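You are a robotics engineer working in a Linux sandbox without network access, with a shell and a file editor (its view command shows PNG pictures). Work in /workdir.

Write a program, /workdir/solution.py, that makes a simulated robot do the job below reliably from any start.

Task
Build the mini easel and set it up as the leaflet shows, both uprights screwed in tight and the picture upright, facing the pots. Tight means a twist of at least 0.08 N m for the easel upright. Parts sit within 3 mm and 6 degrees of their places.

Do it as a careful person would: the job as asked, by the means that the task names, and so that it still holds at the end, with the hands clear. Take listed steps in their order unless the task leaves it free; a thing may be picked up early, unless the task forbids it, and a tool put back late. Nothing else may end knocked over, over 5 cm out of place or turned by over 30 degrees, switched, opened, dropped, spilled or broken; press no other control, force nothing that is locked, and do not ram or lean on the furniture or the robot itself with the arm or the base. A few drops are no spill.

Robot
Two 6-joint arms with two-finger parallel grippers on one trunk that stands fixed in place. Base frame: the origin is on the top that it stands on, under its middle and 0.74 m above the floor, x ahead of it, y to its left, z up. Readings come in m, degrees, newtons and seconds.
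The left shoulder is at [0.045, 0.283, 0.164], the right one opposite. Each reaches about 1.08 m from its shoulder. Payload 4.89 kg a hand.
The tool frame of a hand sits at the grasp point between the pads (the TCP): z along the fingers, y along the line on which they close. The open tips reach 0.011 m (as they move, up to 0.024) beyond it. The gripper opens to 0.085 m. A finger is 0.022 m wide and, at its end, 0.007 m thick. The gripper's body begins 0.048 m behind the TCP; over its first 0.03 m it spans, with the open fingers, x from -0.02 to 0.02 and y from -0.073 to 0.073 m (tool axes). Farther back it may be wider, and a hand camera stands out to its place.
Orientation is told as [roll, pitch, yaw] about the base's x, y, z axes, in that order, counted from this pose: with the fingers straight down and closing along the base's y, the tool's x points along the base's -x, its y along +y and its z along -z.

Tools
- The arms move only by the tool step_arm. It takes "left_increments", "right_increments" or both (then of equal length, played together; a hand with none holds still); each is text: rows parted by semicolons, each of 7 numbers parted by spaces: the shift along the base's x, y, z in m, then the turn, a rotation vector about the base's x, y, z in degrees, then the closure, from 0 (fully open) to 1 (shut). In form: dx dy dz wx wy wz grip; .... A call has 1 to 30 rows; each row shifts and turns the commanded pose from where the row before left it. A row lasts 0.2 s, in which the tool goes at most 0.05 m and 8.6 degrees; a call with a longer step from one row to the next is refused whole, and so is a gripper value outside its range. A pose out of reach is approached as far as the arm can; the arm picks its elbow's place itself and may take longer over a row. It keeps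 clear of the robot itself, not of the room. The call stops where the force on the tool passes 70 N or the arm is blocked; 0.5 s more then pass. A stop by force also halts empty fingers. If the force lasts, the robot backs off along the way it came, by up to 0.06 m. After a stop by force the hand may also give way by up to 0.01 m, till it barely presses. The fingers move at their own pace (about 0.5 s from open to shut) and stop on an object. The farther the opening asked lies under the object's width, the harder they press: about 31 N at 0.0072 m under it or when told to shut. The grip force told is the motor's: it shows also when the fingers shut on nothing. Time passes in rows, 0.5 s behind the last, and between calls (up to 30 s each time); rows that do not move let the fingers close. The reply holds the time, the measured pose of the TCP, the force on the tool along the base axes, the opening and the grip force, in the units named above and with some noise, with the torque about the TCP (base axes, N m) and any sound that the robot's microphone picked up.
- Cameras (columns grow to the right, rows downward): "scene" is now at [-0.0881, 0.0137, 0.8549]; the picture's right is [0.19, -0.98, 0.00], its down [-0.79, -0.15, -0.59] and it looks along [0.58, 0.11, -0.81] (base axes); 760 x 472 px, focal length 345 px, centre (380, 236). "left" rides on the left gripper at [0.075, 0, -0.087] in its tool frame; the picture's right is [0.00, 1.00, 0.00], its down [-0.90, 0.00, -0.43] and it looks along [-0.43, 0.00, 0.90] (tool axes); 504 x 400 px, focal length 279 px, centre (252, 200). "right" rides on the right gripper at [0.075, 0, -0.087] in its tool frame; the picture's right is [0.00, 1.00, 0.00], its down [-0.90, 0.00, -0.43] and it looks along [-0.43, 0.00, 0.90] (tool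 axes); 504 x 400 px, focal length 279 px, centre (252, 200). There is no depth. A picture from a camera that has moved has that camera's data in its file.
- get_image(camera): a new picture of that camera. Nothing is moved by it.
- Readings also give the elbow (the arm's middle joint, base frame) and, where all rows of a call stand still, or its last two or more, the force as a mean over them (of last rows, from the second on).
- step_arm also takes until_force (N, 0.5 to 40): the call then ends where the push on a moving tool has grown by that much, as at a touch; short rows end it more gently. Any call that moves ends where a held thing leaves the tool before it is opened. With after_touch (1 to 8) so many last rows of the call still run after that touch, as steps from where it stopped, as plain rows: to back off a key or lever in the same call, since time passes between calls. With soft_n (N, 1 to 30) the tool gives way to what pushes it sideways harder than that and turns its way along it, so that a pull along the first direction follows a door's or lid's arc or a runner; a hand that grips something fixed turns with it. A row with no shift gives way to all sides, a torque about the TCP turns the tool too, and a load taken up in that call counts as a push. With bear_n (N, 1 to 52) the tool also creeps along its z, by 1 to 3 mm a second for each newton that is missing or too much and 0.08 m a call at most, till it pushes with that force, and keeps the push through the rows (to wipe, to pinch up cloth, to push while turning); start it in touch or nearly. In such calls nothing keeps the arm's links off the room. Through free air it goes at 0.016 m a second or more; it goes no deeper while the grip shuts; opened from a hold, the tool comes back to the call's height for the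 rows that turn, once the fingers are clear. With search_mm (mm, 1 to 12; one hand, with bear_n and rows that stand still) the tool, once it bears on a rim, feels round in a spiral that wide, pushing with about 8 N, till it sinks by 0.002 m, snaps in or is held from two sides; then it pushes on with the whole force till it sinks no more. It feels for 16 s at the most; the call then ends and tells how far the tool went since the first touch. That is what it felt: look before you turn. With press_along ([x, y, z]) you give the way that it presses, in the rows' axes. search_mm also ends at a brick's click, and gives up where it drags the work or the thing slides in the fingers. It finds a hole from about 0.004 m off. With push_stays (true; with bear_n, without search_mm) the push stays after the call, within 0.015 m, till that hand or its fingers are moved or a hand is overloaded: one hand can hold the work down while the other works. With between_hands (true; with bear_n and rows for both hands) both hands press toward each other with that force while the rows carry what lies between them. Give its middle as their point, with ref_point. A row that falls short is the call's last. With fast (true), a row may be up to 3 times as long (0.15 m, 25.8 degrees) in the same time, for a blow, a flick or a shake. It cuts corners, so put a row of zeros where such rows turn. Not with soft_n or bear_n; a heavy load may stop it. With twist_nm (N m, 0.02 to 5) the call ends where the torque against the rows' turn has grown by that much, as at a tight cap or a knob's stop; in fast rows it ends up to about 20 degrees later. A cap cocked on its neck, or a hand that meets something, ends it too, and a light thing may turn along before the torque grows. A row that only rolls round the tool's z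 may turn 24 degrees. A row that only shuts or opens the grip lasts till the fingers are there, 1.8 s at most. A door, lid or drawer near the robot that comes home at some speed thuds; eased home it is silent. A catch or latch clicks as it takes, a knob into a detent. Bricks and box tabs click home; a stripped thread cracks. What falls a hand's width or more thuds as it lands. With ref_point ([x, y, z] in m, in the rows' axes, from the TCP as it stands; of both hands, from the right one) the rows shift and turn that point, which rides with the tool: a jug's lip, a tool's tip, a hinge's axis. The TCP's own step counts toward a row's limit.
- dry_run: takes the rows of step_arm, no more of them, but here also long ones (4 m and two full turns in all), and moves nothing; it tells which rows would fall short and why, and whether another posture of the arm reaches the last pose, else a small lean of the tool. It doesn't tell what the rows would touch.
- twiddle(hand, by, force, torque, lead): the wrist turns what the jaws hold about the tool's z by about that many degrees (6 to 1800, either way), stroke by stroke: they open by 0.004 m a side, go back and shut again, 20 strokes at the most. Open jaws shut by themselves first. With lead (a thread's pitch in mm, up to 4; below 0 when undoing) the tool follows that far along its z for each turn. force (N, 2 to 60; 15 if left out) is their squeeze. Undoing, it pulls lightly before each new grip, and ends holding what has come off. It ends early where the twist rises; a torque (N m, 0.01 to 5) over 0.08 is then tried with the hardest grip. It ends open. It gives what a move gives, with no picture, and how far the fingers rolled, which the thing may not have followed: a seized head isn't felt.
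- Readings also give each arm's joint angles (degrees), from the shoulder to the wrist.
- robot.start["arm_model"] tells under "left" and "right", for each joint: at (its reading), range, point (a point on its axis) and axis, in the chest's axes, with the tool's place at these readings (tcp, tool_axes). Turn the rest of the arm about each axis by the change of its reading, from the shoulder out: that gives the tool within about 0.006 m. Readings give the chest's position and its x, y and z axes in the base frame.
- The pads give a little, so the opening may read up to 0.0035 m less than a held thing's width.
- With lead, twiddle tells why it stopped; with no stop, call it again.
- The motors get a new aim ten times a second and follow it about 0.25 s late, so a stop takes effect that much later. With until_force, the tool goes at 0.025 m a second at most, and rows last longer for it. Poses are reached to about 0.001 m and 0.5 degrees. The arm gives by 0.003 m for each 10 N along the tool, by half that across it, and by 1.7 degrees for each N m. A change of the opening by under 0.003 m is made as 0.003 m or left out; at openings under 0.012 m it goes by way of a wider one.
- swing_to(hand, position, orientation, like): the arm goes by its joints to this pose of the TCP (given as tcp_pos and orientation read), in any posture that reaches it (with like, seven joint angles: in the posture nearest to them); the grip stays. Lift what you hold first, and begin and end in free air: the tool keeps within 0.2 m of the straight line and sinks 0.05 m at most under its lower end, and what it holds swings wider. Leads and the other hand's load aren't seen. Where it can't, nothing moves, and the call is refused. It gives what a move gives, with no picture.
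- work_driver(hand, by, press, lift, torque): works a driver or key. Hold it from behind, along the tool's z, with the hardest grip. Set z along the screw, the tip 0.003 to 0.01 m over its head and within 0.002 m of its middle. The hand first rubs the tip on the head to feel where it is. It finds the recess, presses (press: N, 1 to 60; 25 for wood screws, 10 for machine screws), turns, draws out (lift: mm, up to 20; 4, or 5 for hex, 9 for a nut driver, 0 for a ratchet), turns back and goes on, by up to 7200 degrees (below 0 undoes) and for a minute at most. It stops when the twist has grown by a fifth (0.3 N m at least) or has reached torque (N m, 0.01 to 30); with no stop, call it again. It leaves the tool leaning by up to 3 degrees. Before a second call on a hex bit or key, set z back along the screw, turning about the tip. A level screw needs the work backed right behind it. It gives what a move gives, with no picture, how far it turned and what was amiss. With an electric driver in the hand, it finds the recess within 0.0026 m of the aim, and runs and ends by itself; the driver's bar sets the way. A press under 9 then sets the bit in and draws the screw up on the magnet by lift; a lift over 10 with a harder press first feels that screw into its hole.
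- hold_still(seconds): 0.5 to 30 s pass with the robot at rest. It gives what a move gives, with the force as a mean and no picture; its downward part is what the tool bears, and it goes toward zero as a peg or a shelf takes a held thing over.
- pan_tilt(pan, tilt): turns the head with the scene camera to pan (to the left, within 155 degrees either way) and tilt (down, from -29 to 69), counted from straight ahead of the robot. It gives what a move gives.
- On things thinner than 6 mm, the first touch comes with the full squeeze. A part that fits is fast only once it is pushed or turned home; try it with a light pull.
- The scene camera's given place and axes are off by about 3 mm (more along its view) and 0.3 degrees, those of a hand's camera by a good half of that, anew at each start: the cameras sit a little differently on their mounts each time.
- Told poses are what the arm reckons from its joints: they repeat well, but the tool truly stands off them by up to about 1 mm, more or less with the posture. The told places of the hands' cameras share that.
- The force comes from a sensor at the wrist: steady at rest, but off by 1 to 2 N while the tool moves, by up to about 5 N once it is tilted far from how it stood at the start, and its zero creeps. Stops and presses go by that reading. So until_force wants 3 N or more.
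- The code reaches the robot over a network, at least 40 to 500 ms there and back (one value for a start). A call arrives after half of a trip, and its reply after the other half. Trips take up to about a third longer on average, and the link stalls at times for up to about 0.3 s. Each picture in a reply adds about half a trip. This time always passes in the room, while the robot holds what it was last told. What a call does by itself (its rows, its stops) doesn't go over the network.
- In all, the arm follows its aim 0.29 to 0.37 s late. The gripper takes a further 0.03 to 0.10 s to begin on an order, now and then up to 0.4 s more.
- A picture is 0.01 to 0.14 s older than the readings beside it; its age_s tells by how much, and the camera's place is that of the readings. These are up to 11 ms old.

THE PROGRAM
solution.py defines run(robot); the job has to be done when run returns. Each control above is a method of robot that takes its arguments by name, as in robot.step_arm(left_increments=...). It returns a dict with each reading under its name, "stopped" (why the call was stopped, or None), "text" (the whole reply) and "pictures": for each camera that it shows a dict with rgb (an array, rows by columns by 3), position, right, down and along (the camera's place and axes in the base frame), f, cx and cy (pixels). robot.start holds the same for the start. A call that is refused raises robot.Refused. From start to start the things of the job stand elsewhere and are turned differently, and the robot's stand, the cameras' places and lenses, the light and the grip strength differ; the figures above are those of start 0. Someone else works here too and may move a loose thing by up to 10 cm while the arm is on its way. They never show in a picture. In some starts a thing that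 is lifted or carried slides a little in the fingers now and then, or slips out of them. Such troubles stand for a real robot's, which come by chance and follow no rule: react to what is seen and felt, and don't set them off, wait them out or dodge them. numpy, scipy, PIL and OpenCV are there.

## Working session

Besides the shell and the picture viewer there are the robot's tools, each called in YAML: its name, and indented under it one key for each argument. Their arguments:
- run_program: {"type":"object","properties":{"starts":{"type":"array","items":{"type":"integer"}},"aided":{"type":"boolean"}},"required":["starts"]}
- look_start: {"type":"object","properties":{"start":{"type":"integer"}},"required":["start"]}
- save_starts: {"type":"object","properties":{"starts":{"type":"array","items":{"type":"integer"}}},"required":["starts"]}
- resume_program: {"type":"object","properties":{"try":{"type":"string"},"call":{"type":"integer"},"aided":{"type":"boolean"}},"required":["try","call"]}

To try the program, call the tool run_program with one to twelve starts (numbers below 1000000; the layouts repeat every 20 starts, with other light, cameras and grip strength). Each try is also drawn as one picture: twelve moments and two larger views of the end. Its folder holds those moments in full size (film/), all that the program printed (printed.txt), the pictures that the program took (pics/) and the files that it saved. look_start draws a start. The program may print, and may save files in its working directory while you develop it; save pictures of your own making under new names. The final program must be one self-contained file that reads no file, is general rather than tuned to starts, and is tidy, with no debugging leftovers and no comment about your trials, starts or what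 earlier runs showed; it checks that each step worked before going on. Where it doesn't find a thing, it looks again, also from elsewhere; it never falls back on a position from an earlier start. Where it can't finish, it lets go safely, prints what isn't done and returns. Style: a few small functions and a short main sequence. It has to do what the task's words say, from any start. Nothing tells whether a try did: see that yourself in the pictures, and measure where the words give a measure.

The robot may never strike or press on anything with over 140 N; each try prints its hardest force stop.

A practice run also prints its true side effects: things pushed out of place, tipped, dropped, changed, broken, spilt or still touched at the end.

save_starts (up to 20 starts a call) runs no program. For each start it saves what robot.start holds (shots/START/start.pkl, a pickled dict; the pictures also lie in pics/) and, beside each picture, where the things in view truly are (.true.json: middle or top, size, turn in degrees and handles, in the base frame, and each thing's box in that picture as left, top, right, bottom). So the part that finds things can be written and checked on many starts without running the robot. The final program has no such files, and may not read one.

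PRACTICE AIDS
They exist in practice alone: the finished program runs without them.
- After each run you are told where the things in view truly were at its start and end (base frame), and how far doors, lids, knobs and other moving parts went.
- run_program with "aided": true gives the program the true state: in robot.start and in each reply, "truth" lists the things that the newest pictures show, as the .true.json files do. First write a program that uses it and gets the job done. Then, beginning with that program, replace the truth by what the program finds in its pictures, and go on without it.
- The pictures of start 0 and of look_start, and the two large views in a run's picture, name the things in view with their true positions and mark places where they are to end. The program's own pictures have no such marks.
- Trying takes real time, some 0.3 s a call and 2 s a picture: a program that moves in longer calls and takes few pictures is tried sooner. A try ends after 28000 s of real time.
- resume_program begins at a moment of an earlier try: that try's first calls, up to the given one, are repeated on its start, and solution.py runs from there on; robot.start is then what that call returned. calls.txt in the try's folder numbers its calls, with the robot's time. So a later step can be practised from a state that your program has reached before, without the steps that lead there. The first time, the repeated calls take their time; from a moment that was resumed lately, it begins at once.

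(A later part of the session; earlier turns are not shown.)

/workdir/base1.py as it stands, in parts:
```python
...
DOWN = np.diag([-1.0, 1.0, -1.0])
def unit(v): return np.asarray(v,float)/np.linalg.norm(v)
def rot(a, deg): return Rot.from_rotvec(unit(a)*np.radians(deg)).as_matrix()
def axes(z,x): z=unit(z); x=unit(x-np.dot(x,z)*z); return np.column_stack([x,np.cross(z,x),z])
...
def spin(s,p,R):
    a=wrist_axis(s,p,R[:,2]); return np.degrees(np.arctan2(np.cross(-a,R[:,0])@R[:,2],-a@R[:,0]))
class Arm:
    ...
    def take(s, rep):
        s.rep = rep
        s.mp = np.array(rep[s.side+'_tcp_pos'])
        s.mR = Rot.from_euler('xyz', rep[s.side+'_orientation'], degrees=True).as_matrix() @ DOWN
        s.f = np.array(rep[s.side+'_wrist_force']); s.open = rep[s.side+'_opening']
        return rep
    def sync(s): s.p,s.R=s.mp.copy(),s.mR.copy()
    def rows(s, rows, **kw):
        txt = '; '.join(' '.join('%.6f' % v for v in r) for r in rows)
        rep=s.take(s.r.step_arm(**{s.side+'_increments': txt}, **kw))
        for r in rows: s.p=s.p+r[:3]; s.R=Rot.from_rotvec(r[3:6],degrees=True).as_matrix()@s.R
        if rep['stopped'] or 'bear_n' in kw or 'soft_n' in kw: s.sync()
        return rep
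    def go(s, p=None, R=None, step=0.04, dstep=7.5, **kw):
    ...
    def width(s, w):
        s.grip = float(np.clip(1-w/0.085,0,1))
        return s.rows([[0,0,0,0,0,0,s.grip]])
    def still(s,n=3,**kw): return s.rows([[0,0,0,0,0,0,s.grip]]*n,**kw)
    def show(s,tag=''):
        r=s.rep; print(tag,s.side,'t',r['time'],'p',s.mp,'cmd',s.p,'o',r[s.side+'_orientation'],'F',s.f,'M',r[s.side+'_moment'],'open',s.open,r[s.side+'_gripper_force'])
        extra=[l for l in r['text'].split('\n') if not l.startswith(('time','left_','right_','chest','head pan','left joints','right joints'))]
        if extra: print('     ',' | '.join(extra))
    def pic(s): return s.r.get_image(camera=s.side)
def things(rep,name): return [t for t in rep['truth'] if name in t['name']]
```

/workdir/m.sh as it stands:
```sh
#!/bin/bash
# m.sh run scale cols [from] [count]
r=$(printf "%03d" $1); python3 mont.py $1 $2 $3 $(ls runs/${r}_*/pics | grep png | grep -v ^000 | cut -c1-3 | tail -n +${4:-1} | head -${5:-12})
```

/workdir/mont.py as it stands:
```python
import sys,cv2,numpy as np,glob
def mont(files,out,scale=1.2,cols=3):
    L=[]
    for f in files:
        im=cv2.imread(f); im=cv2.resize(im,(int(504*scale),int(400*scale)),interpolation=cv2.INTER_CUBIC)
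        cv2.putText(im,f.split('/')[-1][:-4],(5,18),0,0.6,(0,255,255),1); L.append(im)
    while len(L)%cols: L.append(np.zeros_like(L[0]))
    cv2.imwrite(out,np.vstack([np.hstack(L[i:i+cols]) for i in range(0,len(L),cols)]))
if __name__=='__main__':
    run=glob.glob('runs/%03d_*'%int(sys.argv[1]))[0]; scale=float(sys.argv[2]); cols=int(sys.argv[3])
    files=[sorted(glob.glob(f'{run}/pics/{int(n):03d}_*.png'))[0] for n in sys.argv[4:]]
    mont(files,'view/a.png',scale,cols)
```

View /workdir/view/a.png

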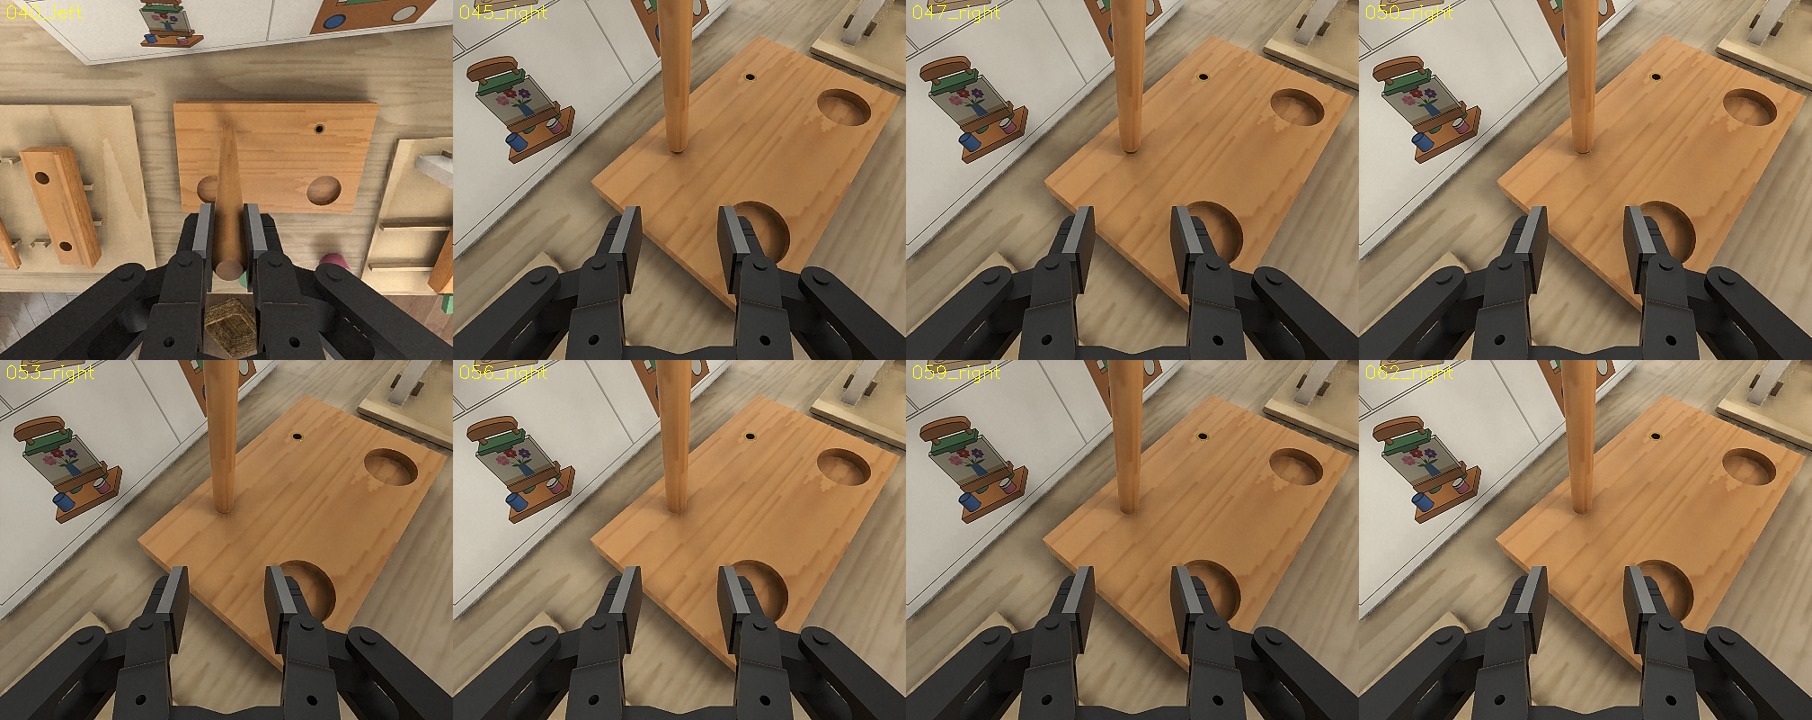

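```bash
cd /workdir && cat base1.py > solution.py; cat >> solution.py <<'EOF'
def run(robot):
    robot.start=robot.hold_still(seconds=0.5)
    L = Arm(robot,'left'); R = Arm(robot,'right')
    L.go(None,rot(Z,90)@DOWN); L.still(); L.show('open')
    L.width(0); L.still(); L.show('closed')
    def turn(d):
        rep=L.rows([[0,0,0,0,0,-d/2,1]]*2+[[0,0,0,0,0,0,1]]*2)
        print('yaw',rep['left_orientation'][2],'M',rep['left_moment'],'F',L.f,[ (t['centre'],t['yaw']) for t in things(rep,'easel base')], [l for l in rep['text'].split('\n') if 'sound' in l or 'hear' in l], rep['stopped'])
    for i in range(8): turn(-5)
    for i in range(26): turn(5)
    for i in range(8): turn(-5)
    print([(t['name'],t['centre'],t['yaw']) for t in things(R.pic(),'easel')])
EOF
```

```text
(no output)
```

resume_program:
  try: "runs/007_start4"
  call: 46
  aided: true

```text
start 4: the program ran to its end; ended at 251 s after 48 calls; force stops 0; side effects: te upright1 is still touched; picture: runs/008_start4/film.png
truly, at the start (base frame, m): easel base middle [0.444, 0.006, 0.013], turned 90.0 degrees; spacer collar middle [0.652, -0.008, 0.012], turned -45.0 degrees; spacer collar middle [0.621, -0.107, 0.012], turned 179.0 degrees; canvas ledge middle [0.515, -0.277, 0.035], turned -180.0 degrees; posy study canvas middle [0.444, 0.294, 0.074], turned 92.0 degrees; canvas clamp middle [0.695, 0.411, 0.011], turned 105.0 degrees; arched crest rail middle [0.587, 0.296, 0.037], turned -178.0 degrees; rinsing beaker middle [0.515, 0.368, 0.037], turned -117.0 degrees; paint tub middle [0.635, 0.128, 0.023], turned 67.0 degrees; easel upright middle [0.516, -0.391, 0.025], turned 90.0 degrees; easel upright middle [0.516, -0.343, 0.025], turned 90.0 degrees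; canvas rest board middle [0.552, 0.298, 0.013], turned 92.0 degrees; upright rest board middle [0.515, -0.29, 0.013], turned 90.0 degrees; mini easel leaflet middle [0.213, -0.017, 0.133], turned 96.0 degrees
truly, at the end (base frame, m): easel base middle [0.443, 0.006, 0.013], turned 90.0 degrees; spacer collar middle [0.652, -0.008, 0.012], turned -45.0 degrees; spacer collar middle [0.621, -0.107, 0.012], turned 179.0 degrees; canvas ledge middle [0.515, -0.277, 0.035], turned 180.0 degrees; posy study canvas middle [0.444, 0.294, 0.074], turned 92.0 degrees; canvas clamp middle [0.695, 0.411, 0.011], turned 105.0 degrees; arched crest rail middle [0.587, 0.296, 0.037], turned -178.0 degrees; rinsing beaker middle [0.515, 0.368, 0.037], turned -117.0 degrees; paint tub middle [0.635, 0.128, 0.023], turned 67.0 degrees; easel upright middle [0.515, -0.391, 0.025], turned 90.0 degrees; easel upright middle [0.397, -0.049, 0.134], turned 47.0 degrees; upright rest board middle [0.515, -0.29, 0.013], turned 90.0 degrees; mini easel leaflet middle [0.213, -0.017, 0.133], turned 96.0 degrees; canvas rest board middle [0.552, 0.298, 0.013], turned 92.0 degrees
 [0.02, 0.01, 0.15] F [-0.1 -0.5  0.4] [([0.443, 0.006, 0.013], 90.0)] [] None
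yaw 80.4 M [0.04, 0.07, 0.16] F [ 0.  -0.5  0.4] [([0.443, 0.006, 0.013], 90.0)] [] None
yaw 75.1 M [0.05, 0.06, 0.15] F [ 0.1 -0.4  0.2] [([0.443, 0.006, 0.013], 90.0)] [] None
yaw 70.1 M [0.08, 0.03, 0.11] F [ 0.1 -0.8  0.4] [([0.443, 0.006, 0.013], 90.0)] [] None
yaw 65.1 M [0.07, 0.07, 0.13] F [ 0.2 -0.5  0.3] [([0.443, 0.006, 0.013], 90.0)] [] None
yaw 60.3 M [0.09, 0.07, 0.19] F [ 0.3 -0.6  1. ] [([0.443, 0.006, 0.013], 90.0)] [] None
yaw 55.2 M [0.09, 0.05, 0.16] F [ 0.  -0.6  0.3] [([0.443, 0.006, 0.013], 90.0)] [] None
yaw 50.2 M [0.12, 0.05, 0.11] F [ 0.1 -1.   1.1] [([0.443, 0.006, 0.013], 90.0)] [] None
yaw 45.0 M [0.08, 0.07, 0.1] F [ 0.3 -0.6  0.5] [([0.443, 0.006, 0.013], 90.0)] [] None
yaw 40.3 M [0.13, 0.01, 0.15] F [-0.1 -0.9  0.4] [([0.443, 0.006, 0.013], 90.0)] [] None
yaw 35.1 M [0.07, 0.07, 0.19] F [ 0.2 -0.3  0.5] [([0.443, 0.006, 0.013], 90.0)] [] None
yaw 30.3 M [0.09, 0.11, 0.13] F [ 0.2 -0.6  0.2] [([0.443, 0.006, 0.013], 90.0)] [] None
yaw 25.2 M [0.1, 0.08, 0.08] F [ 0.2 -0.5  0.2] [([0.443, 0.006, 0.013], 90.0)] [] None
yaw 20.2 M [0.08, 0.04, 0.11] F [ 0.1 -0.6  0.3] [([0.443, 0.006, 0.013], 90.0)] [] None
yaw 15.2 M [0.15, -0.01, 0.17] F [-0.3 -1.2  0. ] [([0.443, 0.006, 0.013], 90.0)] [] None
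yaw 10.3 M [0.09, 0.07, 0.16] F [ 0.5 -0.9  0. ] [([0.443, 0.006, 0.013], 90.0)] [] None
yaw 5.3 M [0.0, 0.06, 0.11] F [ 0.3 -0.2 -0.4] [([0.443, 0.006, 0.013], 90.0)] [] None
yaw 0.0 M [0.05, 0.08, 0.08] F [ 0.6 -0.4 -0.4] [([0.443, 0.006, 0.013], 90.0)] [] None
yaw 4.8 M [0.09, 0.01, -0.12] F [ 0.1 -0.5  0.2] [([0.443, 0.006, 0.013], 90.0)] [] None
yaw 9.7 M [0.09, 0.03, -0.11] F [ 0.2 -0.6 -0.2] [([0.443, 0.006, 0.013], 90.0)] [] None
yaw 14.9 M [0.08, 0.1, -0.07] F [ 0.7 -0.7 -0.1] [([0.443, 0.006, 0.013], 90.0)] [] None
yaw 19.8 M [0.09, 0.09, -0.05] F [ 0.6 -0.7 -0.3] [([0.443, 0.006, 0.013], 90.0)] [] None
yaw 24.8 M [0.1, 0.08, -0.02] F [ 0.6 -0.8  0. ] [([0.443, 0.006, 0.013], 90.0)] [] None
yaw 29.7 M [0.09, 0.1, 0.01] F [ 0.6 -0.7  0.4] [([0.443, 0.006, 0.013], 90.0)] [] None
yaw 35.0 M [0.07, 0.05, -0.01] F [ 0.2 -0.6 -0.1] [([0.443, 0.006, 0.013], 90.0)] [] None
yaw 39.8 M [0.04, 0.04, -0.02] F [ 0.2 -0.4 -0.1] [([0.443, 0.006, 0.013], 90.0)] [] None
[('easel base', [0.443, 0.006, 0.013], 90.0), ('easel upright', [0.515, -0.391, 0.025], 90.0), ('easel upright', [0.397, -0.049, 0.134], 47.0), ('mini easel leaflet', [0.213, -0.017, 0.133], 96.0)]
```

```bash
cd /workdir && cut -c1-150 runs/008_start4/printed.txt | sed 's/\[(\[0.443.*//' | head -20
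```

```text
open left t 174.2 p [ 0.398  -0.0491  0.2358] cmd [ 0.3977 -0.049   0.2361] o [0.0, 0.0, 89.9] F [-0.3 -0.3  0.3] M [0.04, -0.02, -0.01] open 0.0248 0
closed left t 177.1 p [ 0.3978 -0.0491  0.2358] cmd [ 0.3977 -0.049   0.2361] o [0.1, 0.0, 89.9] F [-1.  -0.4  0.2] M [0.06, 0.04, 0.01] open 0.0156 2
yaw 94.8 M [0.08, 0.0, -0.12] F [-0.3 -0.7  0.2] 
yaw 99.6 M [0.05, 0.03, -0.09] F [ 0.  -0.2  0.4] 
yaw 104.9 M [0.03, 0.09, -0.06] F [ 0.4 -0.1  0.3] 
yaw 109.9 M [0.05, 0.03, -0.05] F [ 0.1 -0.3  0.6] 
yaw 115.0 M [0.04, 0.02, -0.02] F [ 0.1 -0.3  0.6] 
yaw 120.1 M [0.1, 0.02, 0.01] F [-0.1 -0.8  0. ] 
yaw 124.7 M [0.05, 0.1, 0.0] F [ 0.5 -0.4  0. ] 
yaw 129.8 M [0.05, 0.03, -0.01] F [ 0.3 -0.4  0.1] 
yaw 125.1 M [0.06, 0.03, 0.03] F [ 0.2 -0.4  0.1] 
yaw 119.9 M [0.05, 0.08, 0.03] F [ 0.3 -0.4  0.3] 
yaw 115.0 M [0.06, 0.02, 0.03] F [-0.1 -0.5  0.5] 
yaw 110.0 M [0.08, 0.0, 0.06] F [-0.1 -0.5 -0.3] 
yaw 104.9 M [0.03, 0.05, 0.09] F [ 0.1 -0.2  0.2] 
yaw 100.1 M [0.17, 0.06, 0.1] F [ 0.1 -1.1  0.1] 
yaw 95.2 M [0.13, 0.0, 0.11] F [-0.2 -1.  -0.1] 
yaw 90.3 M [0.12, 0.06, 0.13] F [ 0.1 -0.9  0.6] 
yaw 85.1 M [0.02, 0.01, 0.15] F [-0.1 -0.5  0.4] 
yaw 80.4 M [0.04, 0.07, 0.16] F [ 0.  -0.5  0.4] 
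```

```bash
cd /workdir && cat base1.py > solution.py; cat >> solution.py <<'EOF'
def run(robot):
    robot.start=robot.hold_still(seconds=0.5)
    L = Arm(robot,'left'); R = Arm(robot,'right')
    L.go(L.p+[0,0,0.08]); R.go([0.55,-0.3,0.25],DOWN); L.go([0.55,0.15,0.35],DOWN)
    c=np.array([0.515,-0.391,0.025]); Rr=DOWN
    R.go(c+[0,0,0.1],Rr); R.width(0.036)
    R.go(c+[0,0,0.012]); R.width(0)
    R.go(c+[0,0,0.15])
    mid=np.array([0.58,-0.08,0.3]); a=unit([0,-1,-1])
    Rh=axes([0,1,-1],-a)
    R.go(mid-0.012*Rh[:,2]+[0,0,0],Rh)
    top=mid-a*0.1145
    Lh=axes(a,-X)
    L.go(top-a*0.06,Lh); L.width(0.04)
    L.go(top+a*0.010); L.width(0)
    R.width(0.04); R.go(R.p-0.08*R.R[:,2])
    R.go([0.58,-0.3,0.3],DOWN)
    hole=np.array([0.3978,0.061,0.026])
    L.go([0.55,0.06,0.33],DOWN)
    L.go(hole+[0,0,0.219+0.04],DOWN); L.go(hole+[0,0,0.219+0.005]); L.show('over')
    L.go(hole+[0,0,0.219-0.012],until_force=4); L.show('touch')
    L.still(4,bear_n=4); L.show('bear')
    rep=L.take(robot.twiddle(hand='left',by=1800,lead=1.25,torque=0.12)); L.sync(); L.show('tw'); print(rep.keys())
    L.go(L.p+[0,0,0.08]);L.go([0.55,0.25,0.35],DOWN)
    print(things(robot.get_image(camera='scene'),'easel'))
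EOF
```

```text
(no output)
```

resume_program:
  try: "runs/007_start4"
  call: 46
  aided: true

```text
start 4: the program ran to its end; ended at 278 s after 26 calls; force stops 0; side effects: te upright0 is still touched; picture: runs/009_start4/film.png
truly, at the start (base frame, m): easel base middle [0.444, 0.006, 0.013], turned 90.0 degrees; spacer collar middle [0.652, -0.008, 0.012], turned -45.0 degrees; spacer collar middle [0.621, -0.107, 0.012], turned 179.0 degrees; canvas ledge middle [0.515, -0.277, 0.035], turned -180.0 degrees; posy study canvas middle [0.444, 0.294, 0.074], turned 92.0 degrees; canvas clamp middle [0.695, 0.411, 0.011], turned 105.0 degrees; arched crest rail middle [0.587, 0.296, 0.037], turned -178.0 degrees; rinsing beaker middle [0.515, 0.368, 0.037], turned -117.0 degrees; paint tub middle [0.635, 0.128, 0.023], turned 67.0 degrees; easel upright middle [0.516, -0.391, 0.025], turned 90.0 degrees; easel upright middle [0.516, -0.343, 0.025], turned 90.0 degrees; canvas rest board middle [0.552, 0.298, 0.013], turned 92.0 degrees; upright rest board middle [0.515, -0.29, 0.013], turned 90.0 degrees; mini easel leaflet middle [0.213, -0.017, 0.133], turned 96.0 degrees
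truly, at the end (base frame, m): easel base middle [0.571, 0.267, 0.109], turned -57.0 degrees; spacer collar middle [0.652, -0.008, 0.012], turned -45.0 degrees; spacer collar middle [0.621, -0.107, 0.012], turned 179.0 degrees; canvas ledge middle [0.515, -0.277, 0.035], turned 180.0 degrees; posy study canvas middle [0.438, 0.31, 0.075], turned 92.0 degrees; canvas clamp middle [0.695, 0.411, 0.011], turned 105.0 degrees; rinsing beaker middle [0.51, 0.377, 0.042], turned -119.0 degrees; paint tub middle [0.635, 0.128, 0.023], turned 67.0 degrees; easel upright middle [0.584, 0.25, 0.249], turned -170.0 degrees; easel upright middle [0.527, 0.339, 0.22], turned -127.0 degrees; upright rest board middle [0.515, -0.29, 0.013], turned 90.0 degrees; canvas rest board middle [0.552, 0.298, 0.013], turned 92.0 degrees
over left t 204.6 p [0.3971 0.0602 0.25  ] cmd [0.3978 0.061  0.25  ] o [-0.1, 0.0, 0.1] F [ 0.4 -0.6  0.3] M [0.09, 0.06, 0.04] open 0.0156 22.4
STOPPED stopped in row 1 (left hand): the force on the tool changed by as much as was asked; the commanded pose now lies on the row's line, as far along as the tool got
touch left t 205.9 p [0.398  0.0598 0.2467] cmd [0.398  0.0598 0.2467] o [-0.2, -0.1, 0.1] F [ 0.3 -0.6  1.6] M [0.03, -0.08, 0.02] open 0.0156 22.0
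      stopped in row 1 (left hand): the force on the tool changed by as much as was asked; the commanded pose now lies on the row's line, as far along as the tool got
bear left t 207.7 p [0.3981 0.0601 0.2466] cmd [0.3981 0.0601 0.2466] o [-0.2, 0.0, 0.1] F [-0.1 -1.1  3.2] M [0.08, -0.03, 0.02] open 0.0156 21.6
tw left t 269.8 p [0.3971 0.0607 0.2424] cmd [0.3971 0.0607 0.2424] o [0.1, -0.6, -179.1] F [ 0.7 -0.6  0.1] M [0.07, 0.11, 0.01] open 0.0248 0.0
      fingers rolled: 1080.0 | strokes: 7
dict_keys(['stopped', 'text', 'time', 'left_tcp_pos', 'left_orientation', 'left_wrist_force', 'left_mean force', 'left_moment', 'left_opening', 'left_gripper_force', 'left_joint angles', 'left_elbow', 'right_tcp_pos', 'right_orientation', 'right_wrist_force', 'right_mean force', 'right_moment', 'right_opening', 'right_gripper_force', 'right_joint angles', 'right_elbow', 'chest position', 'chest axes', 'head pan, tilt', 'fingers rolled', 'strokes', 'truth', 'pictures'])
[{'name': 'easel base', 'centre': [0.571, 0.267, 0.109], 'size': [0.24, 0.15, 0.026], 'yaw': -57.0, 'tilt': 24, 'foot_top_z': [0.044, 0.175]}, {'name': 'easel upright', 'centre': [0.584, 0.25, 0.249], 'size': [0.016, 0.016, 0.229], 'yaw': -170.0, 'tilt': 24, 'foot_top_z': [0.141, 0.358]}, {'name': 'easel upright', 'centre': [0.527, 0.339, 0.22], 'size': [0.016, 0.016, 0.229], 'yaw': -127.0, 'tilt': 24, 'foot_top_z': [0.111, 0.33]}]
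```

```bash
cd /workdir; tail -2 runs/009*/calls.txt
```

```text
71 277.2 s step_arm
72 277.5 s get_image
```

```bash
cd /workdir && tail -6 runs/009*/calls.txt; cat base1.py > solution.py; cat >> solution.py <<'EOF'
def run(robot):
    robot.start=robot.hold_still(seconds=0.5)
    L = Arm(robot,'left'); R = Arm(robot,'right')
    L.show('start'); print(L.rep['left_joint angles'], spin(1,L.p,L.R))
    print([(t['name'],t['centre'],t['yaw']) for t in things(robot.get_image(camera='scene'),'easel')])
    g=1-0.025/0.085
    for k in range(3):
        back=spin(1,L.mp,L.mR)+160
        n=int(np.ceil(back/23))
        L.rows([[0,0,0,0,0,back/n,g]]*n+[[0,0,0,0,0,0,1]]); L.show('back'); L.grip=1
        rep=L.rows([[0,0,-0.00125*16/360,0,0,-16,1]]*20,twist_nm=0.06); L.show('turn'); print(spin(1,L.mp,L.mR))
        if rep['stopped']: break
        L.width(0.025)
    L.still(); L.show('still')
    rep=L.rows([[0,0,0,0,0,-2,1]]*20,twist_nm=0.06); L.show('turn')
    L.still(); L.show('still')
    L.width(0.03)
    L.go(L.p+[0,0,0.08]);L.go([0.55,0.25,0.35],DOWN)
    print([(t['name'],t['centre'],t['yaw']) for t in things(robot.get_image(camera='scene'),'easel')])
EOF
```

```text
67 205.9 s step_arm
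68 207.7 s step_arm
69 269.8 s twiddle
70 271.3 s step_arm
71 277.2 s step_arm
72 277.5 s get_image
```

resume_program:
  try: "runs/009_start4"
  call: 69
  aided: true

```text
start 4: the program ran to its end; ended at 301 s after 14 calls; force stops 0; side effects: none; picture: runs/010_start4/film.png
truly, at the start (base frame, m): easel base middle [0.444, 0.006, 0.013], turned 90.0 degrees; spacer collar middle [0.652, -0.008, 0.012], turned -45.0 degrees; spacer collar middle [0.621, -0.107, 0.012], turned 179.0 degrees; canvas ledge middle [0.515, -0.277, 0.035], turned -180.0 degrees; posy study canvas middle [0.444, 0.294, 0.074], turned 92.0 degrees; canvas clamp middle [0.695, 0.411, 0.011], turned 105.0 degrees; arched crest rail middle [0.587, 0.296, 0.037], turned -178.0 degrees; rinsing beaker middle [0.515, 0.368, 0.037], turned -117.0 degrees; paint tub middle [0.635, 0.128, 0.023], turned 67.0 degrees; easel upright middle [0.516, -0.391, 0.025], turned 90.0 degrees; easel upright middle [0.516, -0.343, 0.025], turned 90.0 degrees; canvas rest board middle [0.552, 0.298, 0.013], turned 92.0 degrees; upright rest board middle [0.515, -0.29, 0.013], turned 90.0 degrees; mini easel leaflet middle [0.213, -0.017, 0.133], turned 96.0 degrees
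truly, at the end (base frame, m): easel base middle [0.442, 0.006, 0.013], turned 90.0 degrees; spacer collar middle [0.652, -0.008, 0.012], turned -45.0 degrees; spacer collar middle [0.621, -0.107, 0.012], turned 179.0 degrees; canvas ledge middle [0.515, -0.277, 0.035], turned 180.0 degrees; posy study canvas middle [0.444, 0.294, 0.074], turned 92.0 degrees; canvas clamp middle [0.695, 0.411, 0.011], turned 105.0 degrees; arched crest rail middle [0.587, 0.296, 0.037], turned -178.0 degrees; rinsing beaker middle [0.515, 0.368, 0.037], turned -117.0 degrees; paint tub middle [0.635, 0.128, 0.023], turned 67.0 degrees; easel upright middle [0.397, 0.061, 0.134], turned -160.0 degrees; easel upright middle [0.397, -0.049, 0.134], turned 15.0 degrees; upright rest board middle [0.515, -0.29, 0.013], turned 90.0 degrees; canvas rest board middle [0.552, 0.298, 0.013], turned 92.0 degrees
start left t 271.0 p [0.3968 0.0607 0.2421] cmd [0.3968 0.0607 0.2421] o [0.1, -0.6, -179.1] F [ 0.6 -0.6  0.2] M [0.08, 0.09, 0.01] open 0.0248 0.1
[30.8, -0.3, 0.0, 105.7, 104.9, 89.6, -148.3] 148.2435414054302
[('easel base', [0.442, 0.006, 0.013], 90.0), ('easel upright', [0.398, 0.061, 0.136], 15.0), ('easel upright', [0.397, -0.049, 0.134], 15.0), ('mini easel leaflet', [0.213, -0.017, 0.133], 96.0)]
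back left t 275.9 p [0.3968 0.0607 0.2419] cmd [0.3968 0.0607 0.2421] o [0.0, -0.5, 129.0] F [ 0.8 -0.1  0.2] M [0.11, -0.01, 0.03] open 0.0161 22.0
turn left t 280.8 p [0.397  0.0606 0.2408] cmd [0.3968 0.0607 0.241 ] o [-0.1, -0.5, 168.8] F [1.  0.1 3.6] M [0.09, 0.09, 0.02] open 0.0161 21.7
160.17909049126445
back left t 286.7 p [0.397  0.0607 0.24  ] cmd [0.3968 0.0607 0.241 ] o [0.2, -0.6, 128.9] F [ 0.3 -1.  -0.4] M [0.12, 0.12, 0.04] open 0.0161 21.5
turn left t 290.4 p [0.397  0.0601 0.2392] cmd [0.397  0.0601 0.2392] o [0.0, -0.7, -80.4] F [ 0.8 -3.   0.3] M [0.12, 0.11, -0.1] open 0.0161 21.5
      stopped in row 15 (left hand): the torque grew by the amount asked; the commanded pose is now the measured one
49.55785431219809
still left t 291.9 p [0.397  0.0601 0.2392] cmd [0.397  0.0601 0.2392] o [0.0, -0.7, -78.2] F [ 0.5 -2.2  0.3] M [0.0, 0.1, -0.09] open 0.0161 21.9
turn left t 293.0 p [0.397  0.0602 0.2392] cmd [0.397  0.0602 0.2392] o [0.0, -0.7, -79.2] F [ 0.6 -0.5 -0.1] M [0.09, 0.11, -0.13] open 0.0156 21.8
      stopped in row 3 (left hand): the torque grew by the amount asked; the commanded pose is now the measured one
still left t 294.6 p [0.397  0.0601 0.2392] cmd [0.397  0.0602 0.2392] o [0.0, -0.7, -78.9] F [ 0.5 -0.3  0.1] M [0.1, 0.11, -0.11] open 0.0156 22.1
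[('easel base', [0.442, 0.006, 0.013], 90.0), ('easel upright', [0.397, 0.061, 0.134], -160.0), ('easel upright', [0.397, -0.049, 0.134], 15.0)]
```

```bash
cd /workdir; tail -2 runs/010*/calls.txt
```

```text
82 300.5 s step_arm
83 300.8 s get_image
```

```bash
cd /workdir && cat >> base1.py <<'EOF'
def settle(A,p,R,n=2):
    for i in range(n):
        e=np.array(p)-A.mp; w=Rot.from_matrix(R@A.mR.T).as_rotvec(degrees=True)
        A.rows([list(e)+list(w)+[A.grip],[0]*6+[A.grip]]); print('   settle',e*1000,w,'->',(np.array(p)-A.mp)*1000,Rot.from_matrix(R@A.mR.T).as_rotvec(degrees=True))
def tilted(az,th):
    return rot(Z,az-180)@rot(Y,th)@DOWN
def tr(rep,*names): print('   TRUTH',[(t['name'],t['centre'],t['yaw'],t['tilt']) for t in rep['truth'] if any(n in t['name'] for n in names)])
EOF
cat base1.py > solution.py; cat >> solution.py <<'EOF'
def run(robot):
    robot.start=robot.hold_still(seconds=0.5)
    L = Arm(robot,'left'); R = Arm(robot,'right')
    rods=[np.array([0.397,-0.049,0]),np.array([0.397,0.061,0])]
    # collar, tilted
    T=tilted(135,55); c=np.array([0.621,-0.107,0.012]); off=-0.010*T[:,2]
    R.width(0.07); R.go(c+off+[0,0,0.12],T); R.pic(); R.go(c+off+[0,0,0.002]); settle(R,c+off+[0,0,0.002],T); R.show('at collar'); R.width(0); R.show('closed'); R.pic()
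    off=R.mp-c
    R.go(c+off+[0,0,0.28]); R.go(rods[0]+off+[0,0,0.28]); R.pic(); R.go(rods[0]+off+[0,0,0.265]); settle(R,rods[0]+off+[0,0,0.265],T); tr(R.pic(),'collar')
    R.go(R.p-[0,0,0.035],until_force=6); R.show('on rod'); R.pic()
    R.go(R.p-[0,0,0.18],step=0.012,soft_n=2); R.show('down'); R.pic()
    R.go(R.p-[0,0,0.02],until_force=5); R.show('seat'); R.width(0.07); R.go(R.p-0.05*T[:,2]); tr(R.pic(),'collar','base'); R.go(R.p+[0.03,-0.03,0.25])
    # collar, dropped
    c=np.array([0.652,-0.008,0.012]); off=np.array([0,0,0.012])
    R.go(c+off+[0,0,0.2],DOWN); R.go(c+off); R.width(0); R.go(c+off+[0,0,0.28]); R.go(rods[1]+off+[0,0,0.28]); R.go(rods[1]+off+[0,0,0.265]); settle(R,rods[1]+off+[0,0,0.265],DOWN); R.pic()
    R.go(R.p-[0,0,0.055],until_force=6); R.show('on rod'); R.width(0.07); R.show('released'); R.go(R.p+[0,0,0.1]); R.show('up'); tr(R.pic(),'collar','base')
    # ledge by its lip
    T=rot(Z,0)@DOWN; c=np.array([0.515,-0.277+0.024,0.042+0.0245])
    R.go([0.515,-0.25,0.3]); R.width(0.025); R.go(c+[0,0,0.02],T); R.go(c); settle(R,c,T,1); R.pic(); R.width(0); R.show('lip'); R.go(c+[0,0,0.1]); R.show('lifted'); tr(R.pic(),'ledge')
    T=rot(Z,-90)@DOWN; c=np.array([0.397+0.033,0.006,0.249+0.022+0.0255+0.004])
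    R.go([0.515,-0.25,0.33]); R.go(c+[0,0,0.03],T); R.go(c); settle(R,c,T); tr(R.pic(),'ledge')
    R.go(R.p-[0,0,0.035],until_force=6); R.show('on rods'); tr(R.pic(),'ledge','base')
    R.go(R.p-[0,0,0.16],step=0.012,soft_n=2); R.show('down'); tr(R.pic(),'ledge','base')
    R.go(R.p-[0,0,0.02],until_force=5); R.show('seat'); R.width(0.025); R.go(R.p+[0,0,0.25]); tr(R.pic(),'ledge','base'); R.go([0.55,-0.3,0.33],DOWN)
EOF
```

```text
(no output)
```

resume_program:
  try: "runs/010_start4"
  call: 83
  aided: true

```text
start 4: the program ran to its end; ended at 397 s after 62 calls; force stops 0; side effects: none; picture: runs/011_start4/film.png
truly, at the start (base frame, m): easel base middle [0.444, 0.006, 0.013], turned 90.0 degrees; spacer collar middle [0.652, -0.008, 0.012], turned -45.0 degrees; spacer collar middle [0.621, -0.107, 0.012], turned 179.0 degrees; canvas ledge middle [0.515, -0.277, 0.035], turned -180.0 degrees; posy study canvas middle [0.444, 0.294, 0.074], turned 92.0 degrees; canvas clamp middle [0.695, 0.411, 0.011], turned 105.0 degrees; arched crest rail middle [0.587, 0.296, 0.037], turned -178.0 degrees; rinsing beaker middle [0.515, 0.368, 0.037], turned -117.0 degrees; paint tub middle [0.635, 0.128, 0.023], turned 67.0 degrees; easel upright middle [0.516, -0.391, 0.025], turned 90.0 degrees; easel upright middle [0.516, -0.343, 0.025], turned 90.0 degrees; canvas rest board middle [0.552, 0.298, 0.013], turned 92.0 degrees; upright rest board middle [0.515, -0.29, 0.013], turned 90.0 degrees; mini easel leaflet middle [0.213, -0.017, 0.133], turned 96.0 degrees
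truly, at the end (base frame, m): easel base middle [0.442, 0.006, 0.013], turned 90.0 degrees; spacer collar middle [0.397, 0.061, 0.038], turned -45.0 degrees; spacer collar middle [0.397, -0.049, 0.038], turned 179.0 degrees; canvas ledge middle [0.406, 0.006, 0.066], turned 90.0 degrees; posy study canvas middle [0.444, 0.294, 0.074], turned 92.0 degrees; canvas clamp middle [0.695, 0.411, 0.011], turned 105.0 degrees; arched crest rail middle [0.587, 0.296, 0.037], turned -178.0 degrees; rinsing beaker middle [0.515, 0.368, 0.037], turned -117.0 degrees; paint tub middle [0.635, 0.128, 0.023], turned 67.0 degrees; easel upright middle [0.397, 0.061, 0.134], turned -160.0 degrees; easel upright middle [0.397, -0.049, 0.134], turned 15.0 degrees; upright rest board middle [0.515, -0.29, 0.013], turned 90.0 degrees; canvas rest board middle [0.552, 0.298, 0.013], turned 92.0 degrees
9] -> [0.1 0.4 0.2] [-0.4    -0.0007 -0.2   ]
on rod right t 356.4 p [0.3972 0.0607 0.2219] cmd [0.397  0.0605 0.2216] o [0.4, 0.0, 0.2] F [ 0.4 -0.1 -0.5] M [-0.02, 0.07, 0.0] open 0.0439 21.4
released right t 357.7 p [0.3972 0.0607 0.2218] cmd [0.397  0.0605 0.2216] o [0.4, 0.0, 0.2] F [0.4 0.1 0.1] M [-0.03, 0.06, 0.0] open 0.0699 0.0
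      heard: thud
up right t 359.3 p [0.397  0.0609 0.3212] cmd [0.397  0.0605 0.3216] o [0.5, -0.1, 0.2] F [ 0.2  0.  -0.5] M [-0.01, 0.02, -0.02] open 0.0699 0.0
   TRUTH [('easel base', [0.442, 0.006, 0.013], 90.0, 0), ('spacer collar', [0.397, 0.061, 0.038], -45.0, 0), ('spacer collar', [0.397, -0.049, 0.038], 179.0, 0)]
   settle [ 0.  -0.4 -0.4] [0.0002 0.1    0.2   ] -> [ 0.2 -0.3  1. ] [-0.0003  0.1    -0.3   ]
lip right t 369.9 p [ 0.5147 -0.2527  0.0656] cmd [ 0.515  -0.2534  0.0661] o [0.0, -0.1, 0.3] F [ 0.1 -0.1  0.3] M [0.05, 0.1, -0.03] open 0.0069 21.2
lifted right t 371.4 p [ 0.5145 -0.253   0.1658] cmd [ 0.515  -0.253   0.1665] o [0.1, 0.2, 0.3] F [ 0.3 -0.3 -2. ] M [0.06, 0.03, -0.01] open 0.0069 21.8
   TRUTH [('canvas ledge', [0.515, -0.276, 0.135], -180.0, 0)]
   settle [-0.6 -0.4  0.7] [ 0.1999  0.1002 -0.1002] -> [-0.5 -0.3  0.4] [-0.3001  0.0997 -0.0997]
   settle [-0.5 -0.3  0.4] [-0.3001  0.0997 -0.0997] -> [ 0.7  0.8 -0.2] [ 0.0998 -0.1002  0.2001]
   TRUTH [('canvas ledge', [0.406, 0.005, 0.269], 90.0, 0)]
on rods right t 383.6 p [0.4294 0.0053 0.2658] cmd [0.4289 0.0053 0.2666] o [-0.1, 0.0, -90.2] F [ 0.3  0.1 -0.8] M [-0.01, 0.01, 0.0] open 0.0069 21.6
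   TRUTH [('easel base', [0.442, 0.006, 0.013], 90.0, 0), ('canvas ledge', [0.406, 0.005, 0.235], 90.0, 0)]
down right t 387.7 p [0.4287 0.0055 0.1067] cmd [0.4287 0.0055 0.1067] o [0.0, -0.1, -90.2] F [ 1.1 -0.1 -1.1] M [0.01, 0.09, 0.0] open 0.0069 21.9
   TRUTH [('easel base', [0.442, 0.006, 0.013], 90.0, 0), ('canvas ledge', [0.405, 0.006, 0.075], 90.0, 0)]
STOPPED stopped in row 1 (right hand): the force on the tool changed by as much as was asked; the commanded pose now lies on the row's line, as far along as the tool got
seat right t 389.7 p [0.4296 0.0056 0.0965] cmd [0.4296 0.0056 0.0965] o [0.0, 0.0, -90.2] F [0.4 0.1 0.8] M [-0.04, -0.04, 0.01] open 0.0069 21.4
      stopped in row 1 (right hand): the force on the tool changed by as much as was asked; the commanded pose now lies on the row's line, as far along as the tool got
   TRUTH [('easel base', [0.442, 0.006, 0.013], 90.0, 0), ('canvas ledge', [0.406, 0.006, 0.066], 90.0, 0)]
```

```bash
cd /workdir; tail -2 runs/011*/calls.txt; cut -c1-230 runs/011*/printed.txt | head -40;  ./m.sh 11 0.72 5 1 15
```

```text
144 393.5 s get_image
145 397.2 s step_arm
   settle [0.0923 1.0077 0.0358] [-0.1318 -0.2927  0.0359] -> [-0.0077 -0.1923  0.1358] [-0.0628  0.3446  0.1091]
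   settle [-0.0077 -0.1923  0.1358] [-0.0628  0.3446  0.1091] -> [-0.1077 -0.1923  0.2358] [ 0.4251 -0.1458  0.1273]
at collar right t 311.2 p [ 0.6269 -0.1126  0.0195] cmd [ 0.6269 -0.112   0.0199] o [-0.7, 54.8, -45.7] F [ 1.5 -1.3 -1.1] M [0.23, 0.23, -0.02] open 0.0704 0.0
closed right t 313.4 p [ 0.6277 -0.1126  0.0214] cmd [ 0.6269 -0.112   0.0199] o [-0.1, 54.8, -45.1] F [ 2.2 -0.3  4.3] M [0.17, 0.26, -0.01] open 0.0439 21.9
   settle [-0.6  0.5  0.4] [ 0.2733 -0.1333 -0.0093] -> [0.3 0.1 0.2] [-0.1818 -0.1011 -0.018 ]
   settle [0.3 0.1 0.2] [-0.1818 -0.1011 -0.018 ] -> [0.3 0.1 0.2] [-0.1818 -0.1011 -0.018 ]
   TRUTH [('spacer collar', [0.652, -0.008, 0.012], -45.0, 0), ('spacer collar', [0.397, -0.048, 0.265], 179.0, 1)]
on rod right t 325.2 p [ 0.4034 -0.0548  0.2394] cmd [ 0.4034 -0.054   0.24  ] o [0.1, 54.6, -44.9] F [ 1.6 -1.5 -1.3] M [0.23, 0.27, 0.01] open 0.0439 22.3
down right t 329.6 p [ 0.4036 -0.0549  0.0606] cmd [ 0.4036 -0.0549  0.0606] o [0.0, 54.7, -44.9] F [ 1.1 -0.9 -0.7] M [0.1, 0.17, 0.04] open 0.0439 21.9
STOPPED stopped in row 1 (right hand): the force on the tool changed by as much as was asked; the commanded pose now lies on the row's line, as far along as the tool got
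seat right t 331.7 p [ 0.4035 -0.0551  0.0475] cmd [ 0.4035 -0.0551  0.0475] o [0.0, 54.8, -44.9] F [1.1 0.  0.5] M [0.13, 0.26, 0.06] open 0.0439 21.5
      stopped in row 1 (right hand): the force on the tool changed by as much as was asked; the commanded pose now lies on the row's line, as far along as the tool got
   TRUTH [('easel base', [0.442, 0.006, 0.013], 90.0, 0), ('spacer collar', [0.652, -0.008, 0.012], -45.0, 0), ('spacer collar', [0.397, -0.049, 0.038], 179.0, 0)]
   settle [ 0.   0.1 -0.3] [ 0.1    -0.0003  0.3   ] -> [ 0.  -0.6 -0.1] [ 0.0998  0.1002 -0.1999]
   settle [ 0.  -0.6 -0.1] [ 0.0998  0.1002 -0.1999] -> [0.1 0.4 0.2] [-0.4    -0.0007 -0.2   ]
on rod right t 356.4 p [0.3972 0.0607 0.2219] cmd [0.397  0.0605 0.2216] o [0.4, 0.0, 0.2] F [ 0.4 -0.1 -0.5] M [-0.02, 0.07, 0.0] open 0.0439 21.4
released right t 357.7 p [0.3972 0.0607 0.2218] cmd [0.397  0.0605 0.2216] o [0.4, 0.0, 0.2] F [0.4 0.1 0.1] M [-0.03, 0.06, 0.0] open 0.0699 0.0
      heard: thud
up right t 359.3 p [0.397  0.0609 0.3212] cmd [0.397  0.0605 0.3216] o [0.5, -0.1, 0.2] F [ 0.2  0.  -0.5] M [-0.01, 0.02, -0.02] open 0.0699 0.0
   TRUTH [('easel base', [0.442, 0.006, 0.013], 90.0, 0), ('spacer collar', [0.397, 0.061, 0.038], -45.0, 0), ('spacer collar', [0.397, -0.049, 0.038], 179.0, 0)]
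   settle [ 0.  -0.4 -0.4] [0.0002 0.1    0.2   ] -> [ 0.2 -0.3  1. ] [-0.0003  0.1    -0.3   ]
lip right t 369.9 p [ 0.5147 -0.2527  0.0656] cmd [ 0.515  -0.2534  0.0661] o [0.0, -0.1, 0.3] F [ 0.1 -0.1  0.3] M [0.05, 0.1, -0.03] open 0.0069 21.2
lifted right t 371.4 p [ 0.5145 -0.253   0.1658] cmd [ 0.515  -0.253   0.1665] o [0.1, 0.2, 0.3] F [ 0.3 -0.3 -2. ] M [0.06, 0.03, -0.01] open 0.0069 21.8
   TRUTH [('canvas ledge', [0.515, -0.276, 0.135], -180.0, 0)]
   settle [-0.6 -0.4  0.7] [ 0.1999  0.1002 -0.1002] -> [-0.5 -0.3  0.4] [-0.3001  0.0997 -0.0997]
   settle [-0.5 -0.3  0.4] [-0.3001  0.0997 -0.0997] -> [ 0.7  0.8 -0.2] [ 0.0998 -0.1002  0.2001]
   TRUTH [('canvas ledge', [0.406, 0.005, 0.269], 90.0, 0)]
on rods right t 383.6 p [0.4294 0.0053 0.2658] cmd [0.4289 0.0053 0.2666] o [-0.1, 0.0, -90.2] F [ 0.3  0.1 -0.8] M [-0.01, 0.01, 0.0] open 0.0069 21.6
   TRUTH [('easel base', [0.442, 0.006, 0.013], 90.0, 0), ('canvas ledge', [0.406, 0.005, 0.235], 90.0, 0)]
down right t 387.7 p [0.4287 0.0055 0.1067] cmd [0.4287 0.0055 0.1067] o [0.0, -0.1, -90.2] F [ 1.1 -0.1 -1.1] M [0.01, 0.09, 0.0] open 0.0069 21.9
   TRUTH [('easel base', [0.442, 0.006, 0.013], 90.0, 0), ('canvas ledge', [0.405, 0.006, 0.075], 90.0, 0)]
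STOPPED stopped in row 1 (right hand): the force on the tool changed by as much as was asked; the commanded pose now lies on the row's line, as far along as the tool got
seat right t 389.7 p [0.4296 0.0056 0.0965] cmd [0.4296 0.0056 0.0965] o [0.0, 0.0, -90.2] F [0.4 0.1 0.8] M [-0.04, -0.04, 0.01] open 0.0069 21.4
      stopped in row 1 (right hand): the force on the tool changed by as much as was asked; the commanded pose now lies on the row's line, as far along as the tool got
   TRUTH [('easel base', [0.442, 0.006, 0.013], 90.0, 0), ('canvas ledge', [0.406, 0.006, 0.066], 90.0, 0)]
```

View /workdir/view/a.png

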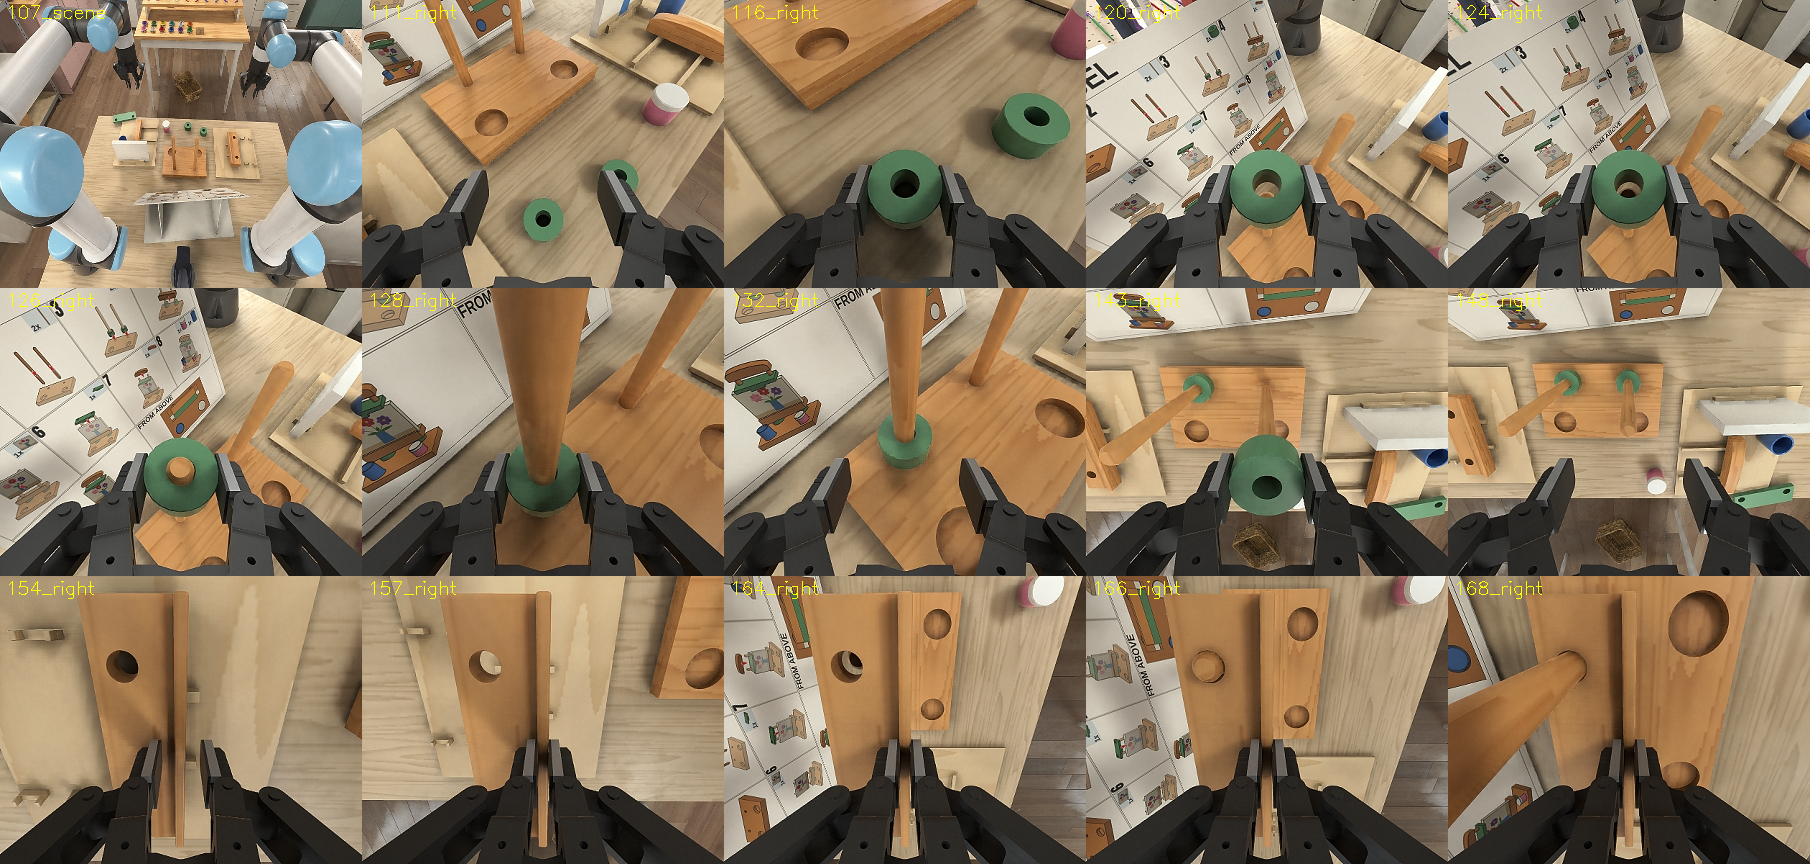

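```bash
cd /workdir && cat base1.py > solution.py; cat >> solution.py <<'EOF'
def run(robot):
    robot.start=robot.hold_still(seconds=0.5)
    L = Arm(robot,'left'); R = Arm(robot,'right')
    def carry(name,c,T,w,c2,T2,depth,force=5,wrel=None):
        c=np.array(c);c2=np.array(c2)
        L.go([c[0],c[1],0.33],T); L.width(w); L.go(c+[0,0,0.06]); L.pic(); L.go(c); L.show('at '+name); L.width(0); L.show('closed'); L.go(c+[0,0,0.06]); tr(L.pic(),name)
        h=max(0.33,c2[2]+0.03) if name!='canvas x' else 0.25
        L.go([c[0],c[1],h]); L.go([c2[0],c2[1],h],T2); L.go(c2); tr(L.pic(),name)
        L.go(c2-[0,0,depth],until_force=force); L.show('seat'); tr(L.pic(),name,'base')
        if name=='crest':
            for f in (10,20):
                L.go(L.p-[0,0,0.01],until_force=f); L.show('push'); tr(L.rep,name)
        L.width(wrel or w); L.go([c2[0],c2[1],0.34]); tr(L.pic(),name,'base')
    carry('posy',[0.444,0.294,0.136],rot(Z,92)@DOWN,0.04,[0.397+0.019,0.006,0.072+0.127+0.015],rot(Z,90)@DOWN,0.025,wrel=0.026)
    carry('clamp',[0.695,0.411,0.024],rot(Z,105)@DOWN,0.075,[0.397+0.0115,0.006,0.249+0.015+0.01],rot(Z,90)@DOWN,0.07)
    carry('crest',[0.587,0.296,0.048],rot(Z,2)@DOWN,0.05,[0.397,0.006,0.249+0.027+0.005],rot(Z,90)@DOWN,0.04)
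    T=rot(Z,-10)@DOWN
    carry('beaker',[0.515,0.368,0.062],rot(Z,-10)@DOWN,0.065,[0.442+0.04,0.006-0.075,0.026+0.053+0.005],rot(Z,140)@DOWN,0.03,wrel=0.056)
    carry('tub',[0.635,0.128,0.046],rot(Z,0)@DOWN,0.065,[0.442+0.04,0.006+0.075,0.026+0.046+0.005],rot(Z,140)@DOWN,0.03,wrel=0.056)
    L.go([0.55,0.25,0.35],DOWN)
    R.go([0.6,-0.2,0.3],tilted(150,0)); R.go([0.58,-0.08,0.16],tilted(150,70)); R.pic()
    R.go([0.42,-0.2,0.2],tilted(95,50)); R.pic()
    R.go([0.55,-0.3,0.33],DOWN)
    tr(robot.get_image(camera='scene'),'')
EOF
```

```text
(no output)
```

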